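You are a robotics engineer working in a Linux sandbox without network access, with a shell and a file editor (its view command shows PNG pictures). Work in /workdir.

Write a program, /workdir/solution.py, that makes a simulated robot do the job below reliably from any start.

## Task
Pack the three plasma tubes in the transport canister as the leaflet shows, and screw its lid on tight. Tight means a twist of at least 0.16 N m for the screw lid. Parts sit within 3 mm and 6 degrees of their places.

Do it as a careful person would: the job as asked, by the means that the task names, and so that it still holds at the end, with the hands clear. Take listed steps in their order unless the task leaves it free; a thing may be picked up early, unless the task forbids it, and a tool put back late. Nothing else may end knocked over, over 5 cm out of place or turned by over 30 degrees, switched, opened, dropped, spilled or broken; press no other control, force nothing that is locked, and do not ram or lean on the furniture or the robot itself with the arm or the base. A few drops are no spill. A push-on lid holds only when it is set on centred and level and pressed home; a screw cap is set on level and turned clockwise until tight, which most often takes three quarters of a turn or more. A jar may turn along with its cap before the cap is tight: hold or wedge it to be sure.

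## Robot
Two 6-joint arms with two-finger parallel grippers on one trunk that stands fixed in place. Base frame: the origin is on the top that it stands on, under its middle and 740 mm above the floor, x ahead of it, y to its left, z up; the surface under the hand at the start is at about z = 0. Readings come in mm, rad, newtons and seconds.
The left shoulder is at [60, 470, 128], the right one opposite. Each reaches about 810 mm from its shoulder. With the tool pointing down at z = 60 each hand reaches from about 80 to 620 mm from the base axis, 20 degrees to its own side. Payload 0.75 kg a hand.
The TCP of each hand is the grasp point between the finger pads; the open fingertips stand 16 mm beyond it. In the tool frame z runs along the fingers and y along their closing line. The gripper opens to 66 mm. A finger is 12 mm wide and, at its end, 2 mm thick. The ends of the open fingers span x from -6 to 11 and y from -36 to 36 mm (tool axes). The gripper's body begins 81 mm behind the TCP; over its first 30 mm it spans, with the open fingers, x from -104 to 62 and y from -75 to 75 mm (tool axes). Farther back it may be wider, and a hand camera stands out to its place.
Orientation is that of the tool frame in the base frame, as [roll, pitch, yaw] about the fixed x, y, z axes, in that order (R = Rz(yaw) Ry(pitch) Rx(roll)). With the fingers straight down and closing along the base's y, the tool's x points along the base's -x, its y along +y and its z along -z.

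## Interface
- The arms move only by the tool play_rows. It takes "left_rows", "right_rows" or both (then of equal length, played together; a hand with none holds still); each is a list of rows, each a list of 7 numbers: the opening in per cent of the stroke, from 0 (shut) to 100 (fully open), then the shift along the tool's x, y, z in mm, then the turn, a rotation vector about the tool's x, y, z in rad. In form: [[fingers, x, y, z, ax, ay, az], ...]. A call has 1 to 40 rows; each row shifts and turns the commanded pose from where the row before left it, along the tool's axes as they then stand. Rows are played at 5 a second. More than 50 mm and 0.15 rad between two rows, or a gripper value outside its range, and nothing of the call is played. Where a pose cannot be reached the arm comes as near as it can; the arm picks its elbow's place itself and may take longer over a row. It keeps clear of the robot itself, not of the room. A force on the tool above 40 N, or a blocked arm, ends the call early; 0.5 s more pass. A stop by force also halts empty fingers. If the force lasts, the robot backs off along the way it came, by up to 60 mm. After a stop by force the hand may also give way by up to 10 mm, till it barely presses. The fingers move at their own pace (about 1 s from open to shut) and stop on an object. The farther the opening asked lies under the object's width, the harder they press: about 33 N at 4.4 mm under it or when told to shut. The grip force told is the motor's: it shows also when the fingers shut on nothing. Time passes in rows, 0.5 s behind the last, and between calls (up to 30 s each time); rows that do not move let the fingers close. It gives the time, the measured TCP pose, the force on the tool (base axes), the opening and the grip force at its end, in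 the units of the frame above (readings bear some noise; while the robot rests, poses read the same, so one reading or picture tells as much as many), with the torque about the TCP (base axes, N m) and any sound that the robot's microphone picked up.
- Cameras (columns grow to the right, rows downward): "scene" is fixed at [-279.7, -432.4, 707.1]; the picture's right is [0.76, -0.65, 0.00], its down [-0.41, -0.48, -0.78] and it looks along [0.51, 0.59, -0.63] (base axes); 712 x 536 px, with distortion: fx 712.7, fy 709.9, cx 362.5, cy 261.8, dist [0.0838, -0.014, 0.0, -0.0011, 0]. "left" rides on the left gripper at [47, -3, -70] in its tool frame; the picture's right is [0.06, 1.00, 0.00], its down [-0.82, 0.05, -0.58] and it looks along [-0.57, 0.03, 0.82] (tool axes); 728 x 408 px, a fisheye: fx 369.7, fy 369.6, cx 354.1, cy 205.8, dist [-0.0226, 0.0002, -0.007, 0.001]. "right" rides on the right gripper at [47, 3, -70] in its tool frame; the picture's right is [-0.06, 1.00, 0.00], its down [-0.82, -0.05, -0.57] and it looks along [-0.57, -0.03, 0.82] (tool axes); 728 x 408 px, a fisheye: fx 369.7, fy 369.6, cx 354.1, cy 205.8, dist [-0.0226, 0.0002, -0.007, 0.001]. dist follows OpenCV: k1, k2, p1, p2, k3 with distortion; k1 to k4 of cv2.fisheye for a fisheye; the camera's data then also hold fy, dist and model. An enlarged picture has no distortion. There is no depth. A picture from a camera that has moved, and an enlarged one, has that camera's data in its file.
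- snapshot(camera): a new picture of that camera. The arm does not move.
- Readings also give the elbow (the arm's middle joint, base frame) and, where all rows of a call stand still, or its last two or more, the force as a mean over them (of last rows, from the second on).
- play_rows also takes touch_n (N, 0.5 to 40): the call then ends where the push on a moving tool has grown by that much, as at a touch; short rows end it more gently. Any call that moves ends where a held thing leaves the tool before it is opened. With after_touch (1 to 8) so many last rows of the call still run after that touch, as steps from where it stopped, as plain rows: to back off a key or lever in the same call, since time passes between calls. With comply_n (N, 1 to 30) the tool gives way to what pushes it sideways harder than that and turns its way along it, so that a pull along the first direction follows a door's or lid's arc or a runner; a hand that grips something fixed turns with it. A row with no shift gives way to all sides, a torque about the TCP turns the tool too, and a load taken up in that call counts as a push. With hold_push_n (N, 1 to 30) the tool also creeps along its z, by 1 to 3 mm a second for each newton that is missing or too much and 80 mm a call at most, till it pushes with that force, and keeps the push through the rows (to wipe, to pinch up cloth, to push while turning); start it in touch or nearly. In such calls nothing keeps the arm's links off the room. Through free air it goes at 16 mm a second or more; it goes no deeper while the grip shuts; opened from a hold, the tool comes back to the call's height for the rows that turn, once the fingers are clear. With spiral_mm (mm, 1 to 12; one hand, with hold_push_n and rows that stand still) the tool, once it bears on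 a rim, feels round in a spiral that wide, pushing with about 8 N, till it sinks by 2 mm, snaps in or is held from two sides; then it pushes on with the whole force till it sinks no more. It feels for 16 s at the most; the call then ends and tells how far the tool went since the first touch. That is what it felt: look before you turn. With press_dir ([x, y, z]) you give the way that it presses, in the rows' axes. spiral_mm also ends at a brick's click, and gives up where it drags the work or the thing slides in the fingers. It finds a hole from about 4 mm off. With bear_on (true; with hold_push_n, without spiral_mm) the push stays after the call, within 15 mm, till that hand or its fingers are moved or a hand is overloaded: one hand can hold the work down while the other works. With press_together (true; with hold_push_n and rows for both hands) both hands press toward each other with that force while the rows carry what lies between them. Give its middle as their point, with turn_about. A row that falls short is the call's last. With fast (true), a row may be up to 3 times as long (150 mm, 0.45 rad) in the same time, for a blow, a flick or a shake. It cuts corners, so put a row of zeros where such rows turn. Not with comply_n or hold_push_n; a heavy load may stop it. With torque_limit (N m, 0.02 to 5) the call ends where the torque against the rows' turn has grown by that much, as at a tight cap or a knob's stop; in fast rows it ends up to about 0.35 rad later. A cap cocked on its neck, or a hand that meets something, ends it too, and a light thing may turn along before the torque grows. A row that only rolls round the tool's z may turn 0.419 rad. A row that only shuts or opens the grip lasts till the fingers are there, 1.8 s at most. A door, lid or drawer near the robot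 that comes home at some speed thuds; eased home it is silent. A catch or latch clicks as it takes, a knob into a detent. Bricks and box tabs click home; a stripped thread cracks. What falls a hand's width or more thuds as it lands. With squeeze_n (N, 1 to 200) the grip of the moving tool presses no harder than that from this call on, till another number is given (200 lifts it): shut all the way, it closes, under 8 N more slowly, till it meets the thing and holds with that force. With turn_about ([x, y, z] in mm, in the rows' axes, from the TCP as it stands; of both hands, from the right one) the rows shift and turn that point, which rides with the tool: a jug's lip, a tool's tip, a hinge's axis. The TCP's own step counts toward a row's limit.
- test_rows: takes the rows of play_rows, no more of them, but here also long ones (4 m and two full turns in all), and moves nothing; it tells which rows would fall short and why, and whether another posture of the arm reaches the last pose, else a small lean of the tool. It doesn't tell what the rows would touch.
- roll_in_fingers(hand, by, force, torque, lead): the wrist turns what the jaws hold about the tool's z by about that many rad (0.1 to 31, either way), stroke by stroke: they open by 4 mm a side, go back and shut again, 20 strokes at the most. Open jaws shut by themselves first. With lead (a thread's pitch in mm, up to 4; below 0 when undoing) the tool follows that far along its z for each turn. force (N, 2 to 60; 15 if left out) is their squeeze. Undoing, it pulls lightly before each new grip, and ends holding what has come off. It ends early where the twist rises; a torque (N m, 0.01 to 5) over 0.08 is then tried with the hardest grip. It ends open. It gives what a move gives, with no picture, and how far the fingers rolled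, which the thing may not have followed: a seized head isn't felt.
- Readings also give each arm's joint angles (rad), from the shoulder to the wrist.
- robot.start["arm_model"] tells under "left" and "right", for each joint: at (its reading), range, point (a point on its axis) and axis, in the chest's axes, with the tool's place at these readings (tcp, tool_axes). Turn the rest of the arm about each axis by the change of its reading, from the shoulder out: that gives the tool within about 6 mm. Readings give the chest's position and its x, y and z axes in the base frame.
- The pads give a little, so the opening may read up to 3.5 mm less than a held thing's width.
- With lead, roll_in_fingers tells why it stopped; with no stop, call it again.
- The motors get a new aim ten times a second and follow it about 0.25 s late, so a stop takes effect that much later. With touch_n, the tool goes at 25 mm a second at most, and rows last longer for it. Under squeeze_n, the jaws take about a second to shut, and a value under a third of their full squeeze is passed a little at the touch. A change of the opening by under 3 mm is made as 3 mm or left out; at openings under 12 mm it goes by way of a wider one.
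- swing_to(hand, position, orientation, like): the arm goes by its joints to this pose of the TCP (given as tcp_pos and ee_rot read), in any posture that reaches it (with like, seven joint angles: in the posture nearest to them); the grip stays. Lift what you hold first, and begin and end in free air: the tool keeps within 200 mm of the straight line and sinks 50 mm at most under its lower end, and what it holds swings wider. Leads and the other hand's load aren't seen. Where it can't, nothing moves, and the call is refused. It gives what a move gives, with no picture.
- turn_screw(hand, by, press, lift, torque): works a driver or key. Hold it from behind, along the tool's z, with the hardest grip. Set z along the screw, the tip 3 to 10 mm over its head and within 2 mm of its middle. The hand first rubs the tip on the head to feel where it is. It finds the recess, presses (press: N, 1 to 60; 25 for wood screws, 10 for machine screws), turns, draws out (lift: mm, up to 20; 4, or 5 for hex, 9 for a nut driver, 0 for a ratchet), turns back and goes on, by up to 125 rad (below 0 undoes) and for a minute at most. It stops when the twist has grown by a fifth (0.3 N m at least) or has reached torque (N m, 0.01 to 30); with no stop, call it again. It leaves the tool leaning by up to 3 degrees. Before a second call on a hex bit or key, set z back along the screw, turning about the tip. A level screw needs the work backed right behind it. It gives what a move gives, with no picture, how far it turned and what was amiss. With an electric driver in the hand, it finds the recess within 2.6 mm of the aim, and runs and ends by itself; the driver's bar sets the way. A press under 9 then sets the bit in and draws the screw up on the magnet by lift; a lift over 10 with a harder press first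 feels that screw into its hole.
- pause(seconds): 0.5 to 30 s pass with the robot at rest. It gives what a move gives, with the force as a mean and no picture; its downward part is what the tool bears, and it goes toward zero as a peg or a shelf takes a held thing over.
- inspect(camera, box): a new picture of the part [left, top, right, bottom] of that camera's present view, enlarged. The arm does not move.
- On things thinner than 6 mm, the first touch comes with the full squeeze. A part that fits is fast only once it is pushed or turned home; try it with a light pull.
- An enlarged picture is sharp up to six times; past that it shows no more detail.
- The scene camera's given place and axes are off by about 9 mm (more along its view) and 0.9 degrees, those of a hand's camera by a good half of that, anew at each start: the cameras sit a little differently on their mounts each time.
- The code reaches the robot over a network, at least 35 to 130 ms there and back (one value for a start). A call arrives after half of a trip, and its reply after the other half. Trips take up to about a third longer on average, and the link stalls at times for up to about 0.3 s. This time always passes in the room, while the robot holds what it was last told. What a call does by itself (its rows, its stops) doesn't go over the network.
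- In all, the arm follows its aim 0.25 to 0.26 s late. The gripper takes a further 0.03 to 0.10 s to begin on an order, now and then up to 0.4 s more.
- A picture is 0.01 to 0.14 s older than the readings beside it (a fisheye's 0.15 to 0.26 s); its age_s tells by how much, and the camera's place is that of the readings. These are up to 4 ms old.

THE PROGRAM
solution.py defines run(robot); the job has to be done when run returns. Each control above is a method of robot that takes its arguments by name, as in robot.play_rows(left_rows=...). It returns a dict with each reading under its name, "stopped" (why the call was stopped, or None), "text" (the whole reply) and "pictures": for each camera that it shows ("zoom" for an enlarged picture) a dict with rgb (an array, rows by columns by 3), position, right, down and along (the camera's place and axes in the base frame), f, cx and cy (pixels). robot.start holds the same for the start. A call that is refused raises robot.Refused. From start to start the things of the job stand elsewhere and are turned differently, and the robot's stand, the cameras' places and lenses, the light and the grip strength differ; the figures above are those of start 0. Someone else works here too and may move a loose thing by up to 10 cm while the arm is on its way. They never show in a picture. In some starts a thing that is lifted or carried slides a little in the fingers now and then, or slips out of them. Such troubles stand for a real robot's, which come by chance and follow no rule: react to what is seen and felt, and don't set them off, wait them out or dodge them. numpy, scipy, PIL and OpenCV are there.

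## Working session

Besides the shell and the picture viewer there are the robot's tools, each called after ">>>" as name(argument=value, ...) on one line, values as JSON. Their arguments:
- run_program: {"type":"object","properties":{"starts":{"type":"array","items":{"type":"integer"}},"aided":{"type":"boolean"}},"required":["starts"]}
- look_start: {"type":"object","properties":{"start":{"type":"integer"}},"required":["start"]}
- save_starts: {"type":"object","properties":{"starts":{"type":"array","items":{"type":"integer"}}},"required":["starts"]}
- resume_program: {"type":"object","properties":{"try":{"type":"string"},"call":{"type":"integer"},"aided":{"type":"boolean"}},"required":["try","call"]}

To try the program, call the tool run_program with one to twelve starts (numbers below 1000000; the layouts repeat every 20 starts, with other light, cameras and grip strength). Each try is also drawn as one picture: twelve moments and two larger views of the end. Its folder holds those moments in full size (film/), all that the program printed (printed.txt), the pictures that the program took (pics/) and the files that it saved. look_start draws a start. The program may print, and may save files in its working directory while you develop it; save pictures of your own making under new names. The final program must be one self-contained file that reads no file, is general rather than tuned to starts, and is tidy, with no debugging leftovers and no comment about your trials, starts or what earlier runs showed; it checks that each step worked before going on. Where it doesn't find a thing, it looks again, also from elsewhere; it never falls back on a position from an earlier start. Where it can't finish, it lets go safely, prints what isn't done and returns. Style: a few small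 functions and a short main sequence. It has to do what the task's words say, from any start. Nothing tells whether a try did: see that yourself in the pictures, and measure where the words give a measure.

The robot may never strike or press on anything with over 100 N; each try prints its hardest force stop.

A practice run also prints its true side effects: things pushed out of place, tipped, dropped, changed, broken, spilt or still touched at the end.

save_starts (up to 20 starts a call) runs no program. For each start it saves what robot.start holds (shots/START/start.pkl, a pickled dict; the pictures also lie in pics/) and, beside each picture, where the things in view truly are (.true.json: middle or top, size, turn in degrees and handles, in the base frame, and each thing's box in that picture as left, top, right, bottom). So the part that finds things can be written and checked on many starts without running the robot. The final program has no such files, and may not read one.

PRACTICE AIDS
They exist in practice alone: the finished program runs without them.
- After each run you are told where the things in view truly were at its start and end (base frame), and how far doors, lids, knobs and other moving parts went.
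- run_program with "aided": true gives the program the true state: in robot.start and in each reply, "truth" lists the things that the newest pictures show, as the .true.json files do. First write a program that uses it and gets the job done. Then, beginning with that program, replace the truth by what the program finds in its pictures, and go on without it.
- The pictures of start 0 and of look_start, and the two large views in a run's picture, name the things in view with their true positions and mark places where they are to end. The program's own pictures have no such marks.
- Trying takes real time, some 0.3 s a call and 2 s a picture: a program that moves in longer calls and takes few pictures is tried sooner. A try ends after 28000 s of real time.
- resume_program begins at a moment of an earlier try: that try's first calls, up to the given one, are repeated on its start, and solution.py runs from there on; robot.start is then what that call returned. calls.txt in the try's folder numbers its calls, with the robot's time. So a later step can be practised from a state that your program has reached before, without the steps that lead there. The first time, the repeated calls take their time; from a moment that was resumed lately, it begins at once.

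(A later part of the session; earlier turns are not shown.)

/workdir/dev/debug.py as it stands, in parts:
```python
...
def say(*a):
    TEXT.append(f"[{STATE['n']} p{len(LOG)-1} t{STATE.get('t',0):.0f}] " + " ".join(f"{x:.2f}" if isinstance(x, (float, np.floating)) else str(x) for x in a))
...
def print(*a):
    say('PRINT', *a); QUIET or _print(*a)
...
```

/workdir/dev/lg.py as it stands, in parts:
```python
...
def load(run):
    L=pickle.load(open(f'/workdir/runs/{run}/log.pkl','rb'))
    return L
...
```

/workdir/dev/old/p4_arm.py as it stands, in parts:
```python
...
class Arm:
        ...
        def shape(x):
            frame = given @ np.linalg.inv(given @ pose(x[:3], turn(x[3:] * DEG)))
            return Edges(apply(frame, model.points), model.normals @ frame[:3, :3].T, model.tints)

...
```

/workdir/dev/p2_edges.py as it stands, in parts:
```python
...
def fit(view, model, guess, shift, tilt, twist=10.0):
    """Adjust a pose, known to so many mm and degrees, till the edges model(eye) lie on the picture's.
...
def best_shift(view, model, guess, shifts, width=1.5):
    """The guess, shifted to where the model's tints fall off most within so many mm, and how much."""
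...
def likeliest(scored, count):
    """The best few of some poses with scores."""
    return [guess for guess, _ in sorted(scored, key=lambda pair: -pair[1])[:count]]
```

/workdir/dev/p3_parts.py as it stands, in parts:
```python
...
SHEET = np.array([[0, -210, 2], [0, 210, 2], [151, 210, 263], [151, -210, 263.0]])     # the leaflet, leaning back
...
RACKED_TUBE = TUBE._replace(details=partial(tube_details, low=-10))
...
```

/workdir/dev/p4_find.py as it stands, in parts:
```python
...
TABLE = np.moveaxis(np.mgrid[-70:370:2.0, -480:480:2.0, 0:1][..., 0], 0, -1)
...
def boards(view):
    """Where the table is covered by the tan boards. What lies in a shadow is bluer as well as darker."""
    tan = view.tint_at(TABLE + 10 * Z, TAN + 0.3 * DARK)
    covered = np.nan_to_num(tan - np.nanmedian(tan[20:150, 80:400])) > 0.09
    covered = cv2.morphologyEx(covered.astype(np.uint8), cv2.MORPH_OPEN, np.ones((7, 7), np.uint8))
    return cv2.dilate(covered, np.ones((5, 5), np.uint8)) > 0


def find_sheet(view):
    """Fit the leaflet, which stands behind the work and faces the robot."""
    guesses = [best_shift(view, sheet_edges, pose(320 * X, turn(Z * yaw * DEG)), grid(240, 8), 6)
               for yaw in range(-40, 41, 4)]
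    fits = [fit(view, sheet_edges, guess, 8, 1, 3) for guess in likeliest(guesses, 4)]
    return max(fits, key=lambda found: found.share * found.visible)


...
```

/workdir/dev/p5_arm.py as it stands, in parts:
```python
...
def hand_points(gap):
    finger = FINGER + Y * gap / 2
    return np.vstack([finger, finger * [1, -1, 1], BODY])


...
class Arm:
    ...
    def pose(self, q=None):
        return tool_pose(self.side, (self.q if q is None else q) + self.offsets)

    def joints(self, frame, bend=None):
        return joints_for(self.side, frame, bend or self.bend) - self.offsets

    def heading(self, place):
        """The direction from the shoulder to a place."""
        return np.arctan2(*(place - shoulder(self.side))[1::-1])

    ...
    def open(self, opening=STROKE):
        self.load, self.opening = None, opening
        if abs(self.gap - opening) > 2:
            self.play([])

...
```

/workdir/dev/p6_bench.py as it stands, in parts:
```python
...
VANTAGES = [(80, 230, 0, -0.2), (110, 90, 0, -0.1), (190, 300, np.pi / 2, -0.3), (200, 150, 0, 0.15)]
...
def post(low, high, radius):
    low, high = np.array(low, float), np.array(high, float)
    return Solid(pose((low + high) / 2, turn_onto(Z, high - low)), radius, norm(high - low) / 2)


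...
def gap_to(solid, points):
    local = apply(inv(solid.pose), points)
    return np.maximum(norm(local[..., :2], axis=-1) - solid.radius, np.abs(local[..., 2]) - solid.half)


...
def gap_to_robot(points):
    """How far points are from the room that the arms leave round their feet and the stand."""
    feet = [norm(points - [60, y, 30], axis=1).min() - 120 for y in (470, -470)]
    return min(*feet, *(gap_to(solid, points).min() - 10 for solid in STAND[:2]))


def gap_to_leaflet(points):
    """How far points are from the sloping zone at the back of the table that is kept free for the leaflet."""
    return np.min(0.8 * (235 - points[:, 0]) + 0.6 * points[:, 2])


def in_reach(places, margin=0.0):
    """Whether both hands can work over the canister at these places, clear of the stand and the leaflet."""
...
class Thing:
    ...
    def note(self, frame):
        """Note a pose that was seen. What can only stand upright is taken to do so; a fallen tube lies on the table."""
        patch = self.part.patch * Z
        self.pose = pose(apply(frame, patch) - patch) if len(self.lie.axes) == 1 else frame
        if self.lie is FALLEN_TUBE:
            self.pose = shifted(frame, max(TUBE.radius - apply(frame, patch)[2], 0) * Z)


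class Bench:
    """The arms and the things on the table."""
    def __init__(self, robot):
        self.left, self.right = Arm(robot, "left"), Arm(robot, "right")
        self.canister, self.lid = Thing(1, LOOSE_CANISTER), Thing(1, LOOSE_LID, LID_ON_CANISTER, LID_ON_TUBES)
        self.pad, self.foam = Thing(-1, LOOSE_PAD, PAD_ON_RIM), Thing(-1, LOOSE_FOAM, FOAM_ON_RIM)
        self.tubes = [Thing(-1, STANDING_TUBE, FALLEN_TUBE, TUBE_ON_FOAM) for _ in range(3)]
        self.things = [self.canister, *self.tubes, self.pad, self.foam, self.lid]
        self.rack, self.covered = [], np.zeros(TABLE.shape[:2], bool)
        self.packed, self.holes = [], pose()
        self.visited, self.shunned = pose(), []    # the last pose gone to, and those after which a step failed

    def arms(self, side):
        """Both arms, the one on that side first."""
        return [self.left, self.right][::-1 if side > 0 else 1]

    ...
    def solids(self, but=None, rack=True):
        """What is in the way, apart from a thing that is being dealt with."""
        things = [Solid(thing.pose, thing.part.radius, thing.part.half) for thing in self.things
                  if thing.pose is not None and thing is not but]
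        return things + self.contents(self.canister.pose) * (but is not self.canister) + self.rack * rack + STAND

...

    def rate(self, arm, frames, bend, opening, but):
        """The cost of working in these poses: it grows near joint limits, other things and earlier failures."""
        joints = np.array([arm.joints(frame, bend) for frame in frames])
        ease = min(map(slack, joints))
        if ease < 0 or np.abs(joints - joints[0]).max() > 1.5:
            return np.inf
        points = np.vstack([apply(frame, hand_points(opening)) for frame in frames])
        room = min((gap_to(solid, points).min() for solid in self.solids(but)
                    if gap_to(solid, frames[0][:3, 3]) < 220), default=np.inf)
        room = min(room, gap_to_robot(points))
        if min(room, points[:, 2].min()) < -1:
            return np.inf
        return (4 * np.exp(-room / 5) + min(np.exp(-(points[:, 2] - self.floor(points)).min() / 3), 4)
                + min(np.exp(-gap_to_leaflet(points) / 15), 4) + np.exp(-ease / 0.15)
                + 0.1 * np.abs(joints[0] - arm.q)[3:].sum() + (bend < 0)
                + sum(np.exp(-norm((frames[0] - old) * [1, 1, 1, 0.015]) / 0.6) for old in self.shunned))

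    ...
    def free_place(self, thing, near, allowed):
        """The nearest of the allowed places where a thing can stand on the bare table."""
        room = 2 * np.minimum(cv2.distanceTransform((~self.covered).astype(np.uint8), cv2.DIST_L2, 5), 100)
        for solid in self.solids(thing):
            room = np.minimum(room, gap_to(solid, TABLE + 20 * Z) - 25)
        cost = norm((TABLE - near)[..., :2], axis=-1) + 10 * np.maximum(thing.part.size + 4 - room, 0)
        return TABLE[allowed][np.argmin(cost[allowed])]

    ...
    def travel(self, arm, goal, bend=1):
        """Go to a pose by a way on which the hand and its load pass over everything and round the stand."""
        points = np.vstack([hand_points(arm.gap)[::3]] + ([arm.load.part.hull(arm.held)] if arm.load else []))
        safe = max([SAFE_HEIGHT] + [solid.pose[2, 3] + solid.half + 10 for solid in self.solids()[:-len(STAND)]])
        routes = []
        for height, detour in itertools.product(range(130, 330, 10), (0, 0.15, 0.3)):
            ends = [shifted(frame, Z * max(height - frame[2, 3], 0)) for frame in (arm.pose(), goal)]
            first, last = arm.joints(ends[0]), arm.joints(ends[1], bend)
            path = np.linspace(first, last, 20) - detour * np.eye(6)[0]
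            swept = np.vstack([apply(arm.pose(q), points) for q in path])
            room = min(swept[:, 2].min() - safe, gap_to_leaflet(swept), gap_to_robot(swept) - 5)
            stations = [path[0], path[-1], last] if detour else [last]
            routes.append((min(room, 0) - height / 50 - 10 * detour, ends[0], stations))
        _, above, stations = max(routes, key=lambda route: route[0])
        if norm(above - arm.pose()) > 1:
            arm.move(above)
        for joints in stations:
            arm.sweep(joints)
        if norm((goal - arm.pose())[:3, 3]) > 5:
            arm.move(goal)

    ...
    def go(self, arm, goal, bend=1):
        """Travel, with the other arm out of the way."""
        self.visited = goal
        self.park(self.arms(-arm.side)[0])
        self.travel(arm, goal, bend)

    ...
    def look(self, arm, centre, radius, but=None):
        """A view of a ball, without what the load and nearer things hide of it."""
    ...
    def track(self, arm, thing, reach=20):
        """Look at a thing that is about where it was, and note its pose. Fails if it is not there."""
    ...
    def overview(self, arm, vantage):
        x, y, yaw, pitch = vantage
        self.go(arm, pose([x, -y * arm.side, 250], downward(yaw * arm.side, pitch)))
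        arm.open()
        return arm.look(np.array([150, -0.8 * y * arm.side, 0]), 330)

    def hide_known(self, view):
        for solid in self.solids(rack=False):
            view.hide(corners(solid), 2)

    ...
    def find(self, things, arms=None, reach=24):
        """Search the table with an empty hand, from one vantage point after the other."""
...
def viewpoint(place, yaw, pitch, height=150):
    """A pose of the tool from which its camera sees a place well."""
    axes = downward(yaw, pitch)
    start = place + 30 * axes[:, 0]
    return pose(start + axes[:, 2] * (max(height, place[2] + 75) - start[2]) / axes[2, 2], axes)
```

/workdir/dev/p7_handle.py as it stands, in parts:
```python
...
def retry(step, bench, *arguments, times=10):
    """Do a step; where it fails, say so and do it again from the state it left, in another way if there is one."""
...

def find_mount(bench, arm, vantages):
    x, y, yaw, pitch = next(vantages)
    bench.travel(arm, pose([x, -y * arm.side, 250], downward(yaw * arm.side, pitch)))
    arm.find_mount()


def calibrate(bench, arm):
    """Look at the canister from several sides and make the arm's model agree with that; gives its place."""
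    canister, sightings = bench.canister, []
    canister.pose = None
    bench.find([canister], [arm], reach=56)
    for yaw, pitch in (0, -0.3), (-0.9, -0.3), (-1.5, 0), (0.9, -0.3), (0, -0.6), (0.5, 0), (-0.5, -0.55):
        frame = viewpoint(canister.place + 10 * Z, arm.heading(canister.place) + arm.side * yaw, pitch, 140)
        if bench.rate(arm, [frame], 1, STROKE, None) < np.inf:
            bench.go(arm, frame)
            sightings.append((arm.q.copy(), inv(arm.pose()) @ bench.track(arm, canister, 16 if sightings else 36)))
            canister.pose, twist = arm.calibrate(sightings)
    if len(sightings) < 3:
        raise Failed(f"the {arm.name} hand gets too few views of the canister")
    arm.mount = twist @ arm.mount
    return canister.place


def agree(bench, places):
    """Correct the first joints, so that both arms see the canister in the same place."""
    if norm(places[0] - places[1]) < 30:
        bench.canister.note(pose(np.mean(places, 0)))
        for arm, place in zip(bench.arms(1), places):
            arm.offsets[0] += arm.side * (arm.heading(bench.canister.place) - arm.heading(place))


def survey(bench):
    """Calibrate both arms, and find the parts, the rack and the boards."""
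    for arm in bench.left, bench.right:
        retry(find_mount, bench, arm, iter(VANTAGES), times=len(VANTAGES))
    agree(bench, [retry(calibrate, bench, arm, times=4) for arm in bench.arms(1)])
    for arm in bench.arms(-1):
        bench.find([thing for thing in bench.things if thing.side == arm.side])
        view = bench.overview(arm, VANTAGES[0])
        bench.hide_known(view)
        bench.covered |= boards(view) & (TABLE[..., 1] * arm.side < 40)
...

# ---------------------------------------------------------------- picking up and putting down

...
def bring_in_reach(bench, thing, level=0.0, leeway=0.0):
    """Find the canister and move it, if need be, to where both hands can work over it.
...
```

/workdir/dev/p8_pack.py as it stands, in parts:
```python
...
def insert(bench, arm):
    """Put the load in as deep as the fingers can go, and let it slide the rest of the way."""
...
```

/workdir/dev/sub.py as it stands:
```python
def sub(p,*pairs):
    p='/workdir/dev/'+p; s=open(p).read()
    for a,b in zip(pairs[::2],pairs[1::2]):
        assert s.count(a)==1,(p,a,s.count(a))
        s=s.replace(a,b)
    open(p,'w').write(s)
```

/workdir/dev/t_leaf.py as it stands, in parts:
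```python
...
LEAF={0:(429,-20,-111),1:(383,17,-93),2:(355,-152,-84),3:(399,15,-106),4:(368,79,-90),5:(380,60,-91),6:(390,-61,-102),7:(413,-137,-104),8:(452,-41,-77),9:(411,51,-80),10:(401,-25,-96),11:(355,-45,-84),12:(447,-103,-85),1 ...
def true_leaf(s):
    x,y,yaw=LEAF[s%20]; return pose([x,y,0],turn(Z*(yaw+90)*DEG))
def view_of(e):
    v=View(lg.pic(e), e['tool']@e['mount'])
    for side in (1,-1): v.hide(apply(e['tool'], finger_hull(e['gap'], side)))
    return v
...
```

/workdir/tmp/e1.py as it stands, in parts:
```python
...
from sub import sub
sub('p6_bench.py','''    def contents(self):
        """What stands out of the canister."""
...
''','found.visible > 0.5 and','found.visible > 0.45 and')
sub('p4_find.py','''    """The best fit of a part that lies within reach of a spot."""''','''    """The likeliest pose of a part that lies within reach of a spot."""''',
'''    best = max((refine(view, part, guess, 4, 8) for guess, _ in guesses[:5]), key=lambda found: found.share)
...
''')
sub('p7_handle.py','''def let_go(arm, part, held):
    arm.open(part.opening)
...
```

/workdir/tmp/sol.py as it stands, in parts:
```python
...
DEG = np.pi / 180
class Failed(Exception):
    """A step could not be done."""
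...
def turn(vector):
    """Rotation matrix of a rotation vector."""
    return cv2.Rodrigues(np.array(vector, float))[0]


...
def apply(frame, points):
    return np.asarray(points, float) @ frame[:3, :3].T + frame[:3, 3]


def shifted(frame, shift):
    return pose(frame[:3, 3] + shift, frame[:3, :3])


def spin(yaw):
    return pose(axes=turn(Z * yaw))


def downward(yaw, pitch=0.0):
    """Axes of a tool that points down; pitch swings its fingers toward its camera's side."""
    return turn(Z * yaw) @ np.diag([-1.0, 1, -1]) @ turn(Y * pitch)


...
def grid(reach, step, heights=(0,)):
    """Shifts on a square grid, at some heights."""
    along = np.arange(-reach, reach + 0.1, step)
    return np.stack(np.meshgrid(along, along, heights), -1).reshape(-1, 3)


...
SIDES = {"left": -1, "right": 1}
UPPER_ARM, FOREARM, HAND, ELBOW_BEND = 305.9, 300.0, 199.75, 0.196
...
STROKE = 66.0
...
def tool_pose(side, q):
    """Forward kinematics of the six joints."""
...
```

```bash
cd /workdir && cat > dev/t_leaf3.py <<'E'
import sys; sys.path.insert(0,'dev')
from t_leaf import *
R={}
for d in sorted(glob.glob('runs/048_start*')):
    s=int(d.split('start')[1]); T=true_leaf(s)@pose([-94,0,0])
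    for k,e in enumerate([e for e in pickle.load(open(d+'/log.pkl','rb')) if e.get('args',[0,0])[1]==401]):
        f=find_sheet(view_of(e)); err=apply(inv(T),apply(f.pose,SHEET))-SHEET
        R.setdefault((k%4,e['cam'][0]),[]).append(f"{f.share:.2f}/{f.visible:.2f} {err[0,0]:.0f},{err[1,0]:.0f} y{err[:2,1].mean():.0f}")
for k in sorted(R): print(k,' | '.join(R[k]))
E
python3 dev/t_leaf3.py; python3 - <<'E'
import pickle
L=pickle.load(open('/workdir/runs/048_start67/log.pkl','rb')); print([i for i,e in enumerate(L) if e.get('args',[0,0])[1]==401])
E
```

```text
(0, 'l') 1.00/0.73 -9,-12 y3 | 1.00/0.72 1,-10 y5 | 0.99/0.60 -4,-4 y1 | 1.00/0.74 -6,-0 y1 | 0.72/0.85 187,191 y10 | 1.00/0.72 -2,2 y1 | 0.51/0.94 166,277 y52
(0, 'r') 1.00/0.63 -10,-13 y2 | 0.50/0.97 118,230 y95 | 0.99/0.77 -3,-6 y3 | 1.00/0.72 -8,-1 y0 | 1.00/0.61 -9,-1 y-3 | 0.99/0.61 -4,3 y-2 | 1.00/0.74 -0,6 y-4
(1, 'l') 1.00/0.66 -9,-12 y4 | 1.00/0.70 -0,-9 y6 | 0.95/0.60 -4,-4 y3 | 1.00/0.64 -6,-1 y-1 | 1.00/0.65 -5,-1 y-1 | 0.80/0.72 202,205 y-52 | 0.50/0.93 218,354 y-29
(1, 'r') 1.00/0.57 -8,-12 y2 | 0.61/0.92 152,156 y221 | 0.99/0.72 -4,-6 y3 | 0.60/1.00 182,183 y159 | 0.98/0.54 -8,1 y-3 | 1.00/0.62 -4,1 y-4 | 1.00/0.69 -0,6 y-5
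(2, 'l') 1.00/0.72 -9,-12 y4 | 0.92/0.84 1,-10 y5 | 0.99/0.62 -5,-3 y3 | 0.86/0.88 -7,2 y0 | 1.00/0.62 -8,-1 y0 | 0.99/0.71 -3,4 y0 | 1.00/0.62 -0,5 y1
(2, 'r') 0.94/0.70 -9,-15 y1 | 1.00/0.51 -0,1 y-3 | 0.94/0.81 -2,-5 y2 | 0.49/0.85 162,171 y120 | 1.00/0.66 -9,-5 y-4 | 1.00/0.57 -7,1 y-3 | 0.90/0.82 -1,5 y-4
(3, 'l') 1.00/0.75 -9,-13 y3 | 0.99/0.75 2,-10 y3 | 0.99/0.66 -4,-4 y3 | 1.00/0.73 -6,-1 y-2 | 0.97/0.60 -6,-2 y-1 | 1.00/0.71 -1,2 y1 | 1.00/0.62 -1,6 y2
(3, 'r') 1.00/0.62 -8,-12 y2 | 0.99/0.59 -2,-1 y-2 | 0.99/0.75 -3,-5 y3 | 1.00/0.64 -6,-1 y-1 | 1.00/0.62 -8,-2 y-4 | 1.00/0.65 -5,2 y-4 | 1.00/0.72 0,7 y-5
[18, 19, 20, 21, 22, 23, 24, 25]
```

```bash
cd /workdir && cat > dev/t_leaf4.py <<'E'
import sys; sys.path.insert(0,'dev')
from t_leaf import *
def gap(T,P):
    x,y,z=apply(inv(T),P).T
    return np.max([0.5*z-0.866*x,np.abs(y)-210,z-265],0)
for d in sorted(sum((glob.glob(g) for g in sys.argv[1:]),[])):
    s=int(d.split('start')[1]); T=true_leaf(s)@pose([-97,0,0])
    try: L=pickle.load(open(d+'/log.pkl','rb')); M=pickle.load(open(d+'/moves.pkl','rb'))
    except: continue
    off={e['cam']:e['offsets'] for e in L if 'offsets' in e}
    moved=None; lastn=0
    for e in L:
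        for t in e.get('truth') or []:
            if 'leaflet' in t['name'] and moved is None:
                if norm(np.array(t['centre'][:2])-LEAF[s%20][:2])>2.5: moved=(lastn,e['n'])
                lastn=e['n']
    best=[]; prev={}
    for m in M:
        if moved and m['n']>moved[1]: break
        side=SIDES[m['arm']]; H=hand_points(m['gap'])
        for q in np.linspace(prev.get(m['arm'],m['q']),m['q'],6)[1:]:
            F=tool_pose(side,q+off[m['arm']]); g=gap(T,apply(F,H)); w=gap(T,apply(F,[[0,0,-HAND]]))[0]
            best.append((g.min(),m['n'],H[g.argmin()],w))
        prev[m['arm']]=m['q']
    best=[b for b in best if b[1]>20]
    first=[b for b in best if not moved or b[1]<=moved[0]]
    b=min(first,key=lambda b:b[0]); out=f"{d[5:]} free: {b[0]:.0f} n{b[1]} {b[2].round()} wrist {min(x[3] for x in first):.0f}"
    if moved:
        during=[b for b in best if b[1]>moved[0]]; b=min(during,key=lambda b:b[0]); out+=f"  MOVED {moved}: {b[0]:.0f} n{b[1]} {b[2].round()} wrist {min(x[3] for x in during):.0f}"
    if moved or b[0]<25: print(out)
E
python3 dev/t_leaf4.py 'runs/03[89]_start*' 'runs/04[0-47]_start*'
```

```text
038_start80 free: 17 n223 [ 10. -39.  10.] wrist 211  MOVED (229, 240): -15 n239 [ -30.   75. -100.] wrist 33
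038_start95 free: 97 n107 [-102.   21.  -95.] wrist 208  MOVED (232, 237): -28 n236 [-111.   21. -116.] wrist 62
039_start80 free: 18 n81 [ 10. -39.  10.] wrist 210  MOVED (87, 99): -16 n98 [ -30.   75. -100.] wrist 36
040_start1 free: 54 n106 [-102.  -10.  -95.] wrist 183  MOVED (205, 209): -16 n208 [-22.  55. -37.] wrist 82
040_start18 free: 72 n65 [-1. 36. 16.] wrist 189  MOVED (99, 111): -30 n110 [-111.  -21. -116.] wrist 8
040_start19 free: 23 n332 [  30.  -75. -100.] wrist 76
040_start20 free: 19 n251 [ 10. -39.  10.] wrist 211  MOVED (257, 269): -17 n268 [ -30.   75. -100.] wrist 31
040_start22 free: 2 n174 [-8. 34. -4.] wrist 143  MOVED (175, 178): 38 n176 [-102.   21.  -95.] wrist 151
040_start24 free: 15 n157 [-1. 36. 16.] wrist 167  MOVED (190, 193): -24 n192 [-1. 36. 16.] wrist 114
040_start25 free: 61 n175 [ -1. -36.  16.] wrist 228  MOVED (184, 188): -20 n187 [ 4. 36. 16.] wrist 121
041_start18 free: 86 n77 [-102.   21.  -95.] wrist 189  MOVED (103, 111): -30 n110 [-111.  -21. -116.] wrist 8
041_start24 free: 13 n182 [-1. 36. 16.] wrist 149
041_start3 free: 9 n255 [-30.  75. -81.] wrist 122  MOVED (261, 272): -52 n271 [ -30.  -75. -100.] wrist 3
042_start19 free: 13 n340 [-111.  -21. -116.] wrist 136
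042_start3 free: 25 n305 [ -1. -36.  16.] wrist 162  MOVED (346, 350): -41 n349 [  9. -36.  16.] wrist 92
043_start23 free: 6 n183 [ 68. -18. -82.] wrist 81
043_start31 free: 18 n81 [-1. 33. 16.] wrist 118
043_start35 free: 86 n267 [-111.  -21. -116.] wrist 152  MOVED (309, 314): -27 n313 [-111.   21. -116.] wrist 63
044_start27 free: 40 n252 [ 30. -75. -81.] wrist 162  MOVED (360, 364): -14 n363 [ 30. -75. -81.] wrist 88
044_start35 free: 59 n258 [ 68.  18. -82.] wrist 127  MOVED (338, 342): -27 n341 [-111.  -10. -116.] wrist 62
044_start37 free: 60 n47 [ 30.  75. -81.] wrist 167  MOVED (209, 227): -6 n221 [-30.  75. -81.] wrist 116
047_start0 free: 19 n82 [  9. -36.  16.] wrist 200  MOVED (88, 100): -16 n99 [ -30.   75. -100.] wrist 30
```

```bash
cd /workdir && cat > dev/t_leaf5.py <<'E'
import sys; sys.path.insert(0,'dev')
from t_leaf import *
def gap(T,P):
    x,y,z=apply(inv(T),P).T
    return np.max([0.5*z-0.866*x,np.abs(y)-210,z-265],0)
class R: pass
for s in range(40):
    r=R(); r.start=pickle.load(open(f'shots/{s}/start.pkl','rb')); b=Bench(r); T=true_leaf(s)@pose([-97,0,0]); out=f'{s}:'
    for a in b.left,b.right:
        g=pose([80,-230*a.side,250],downward(0,-0.2)); G=[gap(T,apply(a.pose(q),hand_points(66))).min() for q in np.linspace(a.q,a.joints(g,1),20)]
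        out+=f" {a.pose()[:3,3].round().astype(int)} {G[0]:.0f}>{min(G):.0f}"
    print(out,end='\n' if s%2 else '   ')
E
python3 dev/t_leaf5.py
cat > dev/t_moves.py <<'E'
import sys,pickle,glob,numpy as np
seen=set()
for d in sorted(glob.glob('runs/0[2-4]*_start*')):
    try: L=pickle.load(open(d+'/log.pkl','rb'))
    except: continue
    txt=open(d+'/say.txt').read() if glob.glob(d+'/say.txt') else ''
    if 'where it was' not in txt and 'lies differ' not in txt: continue
    last={}; allt={}
    for e in L:
        cur={}
        for t in e.get('truth') or []:
            if t['name']=='plasma tube': allt[('tube',round(t['centre'][0]/20),round(t['centre'][1]/20))]=t; continue
            cur[t['name']]=t
        gap=e.get('gap',66)
        for n,t in cur.items():
            if n in last and 'leaflet' not in n:
                o=last[n]; dd=np.array(t['centre'])-o['centre']
                if 12<np.hypot(*dd[:2])<110 and abs(dd[2])<14 and gap>55 and abs(t['yaw']-o['yaw'])<400 and (d[-2:],n) not in seen and not (n=='transport canister' and 100<t['centre'][0]<220 and abs(t['centre'][1])<50):
                    seen.add((d[-2:],n)); print(d[5:],n,o['centre'],o['tilt'],o['yaw'],'->',t['centre'],t['tilt'],t['yaw'],f'{np.hypot(*dd[:2]):.0f}', e['step'])
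        last.update(cur)
E
python3 dev/t_moves.py | cut -c1-170 | head -50
```

```text
0: [369 328 289] 174>174 [286 -50 277] 119>119   1: [374 351 261] 67>67 [347 -69 229] 48>48
2: [318 157 280] 59>59 [ 271 -104  279] 108>108   3: [287 305 353] 212>212 [ 396 -470  205] 176>53
4: [355 352 233] 34>34 [289 -25 230] 59>59   5: [311 170 269] 98>98 [280 -75 281] 111>111
6: [318 157 231] 88>88 [ 320 -153  231] 59>59   7: [290  15 230] 122>122 [ 306 -286  309] 113>113
8: [386 411 285] 165>105 [352 -44 229] 71>71   9: [325 264 284] 85>85 [351 -46 230] 59>59
10: [371 261 258] 85>85 [289 -23 229] 84>84   11: [318 427 346] 185>113 [ 396 -470  205] 139>50
12: [329 131 265] 94>94 [ 314 -163  231] 108>108   13: [280 365 300] 152>135 [ 396 -470  205] 155>90
14: [302 400 318] 164>142 [ 396 -470  205] 177>64   15: [338 247 276] 96>96 [342 -93 230] 80>80
16: [322 267 287] 116>115 [351 -48 229] 45>45   17: [288  36 266] 94>94 [ 364 -326  265] 66>66
18: [351 388 302] 130>87 [ 396 -470  205] 144>75   19: [358 436 309] 99>98 [ 396 -470  205] 261>88
20: [331 256 290] 183>183 [289 -24 230] 102>102   21: [391 359 282] 74>68 [345 -78 230] 49>49
22: [333 121 231] 23>23 [ 330 -128  232] 39>39   23: [300 338 261] 163>163 [ 396 -469  204] 176>53
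24: [310 281 328] 121>121 [288 -26 230] 59>59   25: [359 214 231] 42>42 [ 340 -100  230] 54>54
26: [326 138 231] 78>78 [272 -99 282] 111>111   27: [290  12 229] 122>122 [ 299 -189  303] 132>131
28: [359 322 232] 84>80 [290 -12 229] 118>118   29: [347 233 232] 45>45 [342 -92 230] 68>68
30: [333 299 263] 95>95 [289 -29 250] 94>94   31: [361 444 314] 198>90 [ 396 -469  205] 139>50
32: [330 129 231] 72>72 [ 330 -130  231] 92>92   33: [393 443 273] 178>97 [ 396 -470  205] 155>90
34: [262 385 335] 175>175 [ 396 -470  205] 177>64   35: [330 257 289] 107>107 [350 -57 229] 68>68
36: [318 272 266] 95>95 [348 -68 230] 46>46   37: [289  18 229] 65>65 [ 314 -277  260] 90>90
38: [286 395 298] 148>112 [ 396 -470  205] 144>75   39: [333 398 298] 109>109 [ 396 -470  204] 261>88
028_start40 foam insert [262.0, 267.0, 25.0] 0 132.0 -> [304.0, 227.0, 25.0] 0 138.0 58 pack
032_start53 absorbent pad [162.0, 29.0, 12.0] 0 107.0 -> [169.0, 15.0, 12.0] 0 109.0 16 pack
032_start64 absorbent pad [140.0, -1.0, 12.0] 0 153.0 -> [157.0, -21.0, 12.0] 0 171.0 26 set_lid_on
033_start60 foam insert [262.0, 267.0, 25.0] 0 132.0 -> [306.0, 226.0, 25.0] 0 132.0 60 pack
033_start65 foam insert [173.0, 279.0, 25.0] 0 34.0 -> [233.0, 288.0, 25.0] 0 34.0 61 pack
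033_start78 transport canister [146.0, 54.0, 31.0] 0 -119.0 -> [184.0, 128.0, 31.0] 0 -120.0 83 pack
036_start85 absorbent pad [55.0, 135.0, 15.0] 21 136.0 -> [8.0, 99.0, 8.0] 0 136.0 59 pack
038_start97 transport canister [207.0, -105.0, 31.0] 0 -64.0 -> [241.0, -62.0, 31.0] 0 -65.0 55 pack
039_start89 screw lid [97.0, -212.0, 35.0] 12 167.0 -> [26.0, -192.0, 30.0] 0 148.0 74 new
040_start14 foam insert [168.0, 372.0, 25.0] 0 -3.0 -> [247.0, 359.0, 25.0] 0 -4.0 80 pack
040_start19 absorbent pad [7.0, 259.0, 16.0] 25 173.0 -> [-32.0, 195.0, 8.0] 0 175.0 75 pack
040_start20 foam insert [262.0, 267.0, 25.0] 0 132.0 -> [302.0, 230.0, 25.0] 0 132.0 54 pack
041_start10 screw lid [173.0, -202.0, 36.0] 13 42.0 -> [219.0, -235.0, 30.0] 0 40.0 57 set_lid_on
041_start14 absorbent pad [33.0, 186.0, 17.0] 27 175.0 -> [-22.0, 244.0, 8.0] 0 -179.0 80 pack
041_start16 foam insert [270.0, 236.0, 25.0] 0 -63.0 -> [236.0, 324.0, 25.0] 0 -66.0 94 pack
041_start20 transport canister [179.0, 17.0, 31.0] 0 -112.0 -> [230.0, -38.0, 31.0] 0 -112.0 75 new
042_start25 absorbent pad [55.0, 135.0, 15.0] 21 136.0 -> [-3.0, 156.0, 8.0] 0 129.0 62 pack
048_start42 transport canister [100.0, -89.0, 31.0] 0 -127.0 -> [36.0, -128.0, 31.0] 0 -126.0 75 new
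```

```bash
cd /workdir/dev && python3 - <<'E'
from sub import sub
sub('p4_find.py', '''    guesses = [best_shift(view, sheet_edges, pose(320 * X, turn(Z * yaw * DEG)), grid(240, 8), 6)
               for yaw in range(-40, 41, 4)]
    fits = [fit(view, sheet_edges, guess, 8, 1, 3) for guess in likeliest(guesses, 4)]
    return max(fits, key=lambda found: found.share * found.visible)
''', '''    shifts = np.mgrid[-120:121:8, -280:281:8, 0:1].reshape(3, -1).T
    guesses = [best_shift(view, sheet_edges, shifted(spin(yaw * DEG), 320 * X), shifts, 6) for yaw in range(-40, 41, 4)]
    fits = [fit(view, sheet_edges, guess, 8, 1, 3) for guess in likeliest(guesses, 8)]
    return max(fits, key=lambda found: found.share + 0.5 * found.visible)
''')
sub('p6_bench.py', '''def gap_to_leaflet(points):
    """How far points are from the sloping zone at the back of the table that is kept free for the leaflet."""
    return np.min(0.8 * (235 - points[:, 0]) + 0.6 * points[:, 2])


''', '',
'''        self.rack, self.covered = [], np.zeros(TABLE.shape[:2], bool)
''', '''        self.rack, self.covered = [], np.zeros(TABLE.shape[:2], bool)
        self.leaflet = pose(2000 * X)              # nowhere near, till it has been seen
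''',
'''    def rate(self, arm''', '''    def gap_to_leaflet(self, points):
        """How far each point is from the wedge that the leaflet and its prop fill, with a margin."""
        x, y, z = np.moveaxis(apply(inv(self.leaflet), points), -1, 0)
        depth, half_width, height = SHEET[2]
        before = (depth * z - height * x) / np.hypot(depth, height)
        return np.max([before, np.abs(y) - half_width, z - height], 0) - 10

    def rate(self, arm''',
'''        room = min(room, gap_to_robot(points))
''', '''        leaflet = self.gap_to_leaflet(points).min()
        room = min(room, gap_to_robot(points), leaflet)
''',
'''                + min(np.exp(-gap_to_leaflet(points) / 15), 4) + np.exp(-ease / 0.15)
''', '''                + np.exp(-leaflet / 20) + np.exp(-ease / 0.15)
''',
'''        for solid in self.solids(thing):
            room = np.minimum(room, gap_to(solid, TABLE + 20 * Z) - 25)
''', '''        for gap in [gap_to(solid, TABLE + 20 * Z) for solid in self.solids(thing)] + [self.gap_to_leaflet(TABLE)]:
            room = np.minimum(room, gap - 25)
''',
'''safe, gap_to_leaflet(swept), gap_to_robot(swept) - 5)''', '''safe, self.gap_to_leaflet(swept).min() - 10, gap_to_robot(swept) - 5)''')
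s=open('p7_handle.py').read()
a=s.index('def find_mount(bench'); b=s.index('# ---------------------------------------------------------------- picking up')
s=s[:a]+'''def find_mount(bench, arm, vantages):
    x, y, yaw, pitch = next(vantages)
    bench.travel(arm, pose([x, -y * arm.side, 250], downward(yaw * arm.side, pitch)))
    arm.find_mount()


def calibrate(bench, arm):
    """Look at the canister from several sides and make the arm's model agree with that."""
    canister, sightings = bench.canister, []
    bench.find([canister], [arm], reach=56)
    for yaw, pitch in (0, -0.3), (-0.9, -0.3), (-1.5, 0), (0.9, -0.3), (0, -0.6), (0.5, 0), (-0.5, -0.55):
        frame = viewpoint(canister.place + 10 * Z, arm.heading(canister.place) + arm.side * yaw, pitch, 140)
        if bench.rate(arm, [frame], 1, STROKE, None) < np.inf:
            bench.go(arm, frame)
            sightings.append((arm.q.copy(), inv(arm.pose()) @ bench.track(arm, canister, 16 if sightings else 36)))
            canister.pose, twist = arm.calibrate(sightings)
    if len(sightings) < 3:
        raise Failed(f"the {arm.name} hand gets too few views of the canister")
    arm.mount = twist @ arm.mount


def agree(bench, arms, places):
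    """Correct the first joints, so that both arms see the canister in the same place."""
    if norm(places[0] - places[1]) < 30:
        bench.canister.note(pose(np.mean(places, 0)))
        for arm, place in zip(arms, places):
            arm.offsets[0] += arm.side * (arm.heading(bench.canister.place) - arm.heading(place))


def find_leaflet(bench, arm):
    """Note where the leaflet stands, so that the hands can keep clear of it."""
    for y, yaw in (120, 0.2), (40, 0), (200, 0.2), (120, 0.5), (200, -0.2):
        bench.go(arm, pose([150, -y * arm.side, 290], downward(yaw * arm.side, -0.35)))
        found = find_sheet(arm.look(np.array([330, 0, 20]), 400))
        if found.share > 0.85 and found.visible > 0.35:
            bench.leaflet = shifted(spin(np.arctan2(found.pose[1, 0], found.pose[0, 0])), found.pose[:3, 3] * [1, 1, 0])
            return


def survey_side(bench, arm):
    """Find the leaflet, and the parts, the rack and the boards on an arm's side."""
    find_leaflet(bench, arm)
    bench.find([thing for thing in bench.things if thing.side == arm.side], [arm])
    view = bench.overview(arm, VANTAGES[0])
    bench.hide_known(view)
    bench.covered |= boards(view) & (TABLE[..., 1] * arm.side < 40)
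    bench.rack = [post(tube.place * [1, 1, 0], tube.place * [1, 1, 0] + 38 * Z, 25)
                  for tube in bench.tubes if tube.pose is not None and tube.part is RACKED_TUBE]


def survey(bench):
    """Calibrate both arms and find the things. The arm nearer to the canister brings it into the other's reach."""
    canister = bench.canister
    for arm in bench.left, bench.right:
        retry(find_mount, bench, arm, iter(VANTAGES), times=len(VANTAGES))
    bench.find([canister], reach=56)
    near, far = bench.arms(-canister.place[1])
    calibrate(bench, near)
    survey_side(bench, near)
    bring_in_reach(bench, canister, [near])
    place, canister.pose = canister.place, None
    calibrate(bench, far)
    agree(bench, [near, far], [place, canister.place])
    survey_side(bench, far)


'''+s[b:]
open('p7_handle.py','w').write(s)
E
grep -n "bring_in_reach" p[0-9]*.py; python3 - <<'E'
import json
for t in json.load(open('/workdir/shots/0/pics/000_scene.true.json'))['things']: print(t['name'],t['size'])
E
sed -n '/STEP survey/,/STEP pad/p' /workdir/runs/046_start118/say.txt | cut -c1-130 | tail -14
```

```text
p7_handle.py:74:    bring_in_reach(bench, canister, [near])
p7_handle.py:219:def bring_in_reach(bench, thing, level=0.0, leeway=0.0):
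p7_handle.py:246:            bring_in_reach(bench, bench.canister)
p8_pack.py:276:    bring_in_reach(bench, lid, LID_HOME - LID.half, leeway=10)
transport canister [53.0, 53.0, 62.0]
absorbent pad [45.0, 45.0, 16.0]
foam insert [45.0, 45.0, 50.0]
plasma tube [16.0, 16.0, 81.0]
plasma tube [16.0, 16.0, 81.0]
plasma tube [16.0, 16.0, 81.0]
screw lid [60.0, 60.0, 59.0]
canister leaflet [420.0, 193.0, 265.0]
lid board [110.0, 120.0, 13.0]
tube board [150.0, 170.0, 38.0]
[44 p16 t104]   see canister [149.1  55.9  31.4] ax[-0.01  0.01  1.  ] 0.95 1.00  
[46 p17 t108]   see canister [151.7  56.6  30.7] ax[-0.02 -0.01  1.  ] 0.95 1.00  
[48 p18 t113]   see canister [149.8  58.   29.7] ax[-0.01  0.01  1.  ] 0.94 1.00  
[52 p19 t121]   see canister [150.2  59.9  28.9] ax[-0.01 -0.01  1.  ] 0.95 1.00  
[52 p19 t121] calib left [ 0.   -0.   -0.17 -3.16  1.09  1.68] [149.61  57.95  30.26]
[52 p19 t121] agree [-0.33 -4.32 -0.25] 0.08 0.02
[56 p21 t128]   see tube [141.8 223.8  49.7] ax[0.03 0.   1.  ] 0.95 1.00  
[58 p22 t132]   see tube [ 61.8 223.5  49.1] ax[ 0.03 -0.01  1.  ] 0.93 1.00  
[60 p23 t134]   see tube [101.1 223.8  50.1] ax[ 0.05 -0.    1.  ] 0.96 0.94  
[62 p24 t140]   see pad [104.2 341.7  18.2] ax[-0.02  0.5   0.87] 1.00 1.00  
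[64 p25 t147]   see foam insert [ 107.9 -116.4   25.6] ax[-0.95  0.22  0.23] 0.49 1.00  
[66 p26 t152]   see foam insert [205.4 329.7  32.8] ax[0.22 0.02 0.98] 0.87 1.00  
[73 p29 t171]   see lid [ 104.6 -133.6   41. ] ax[ 0.09 -0.01  1.  ] 0.96 1.00  
[75 p30 t174] STEP pad pack
```

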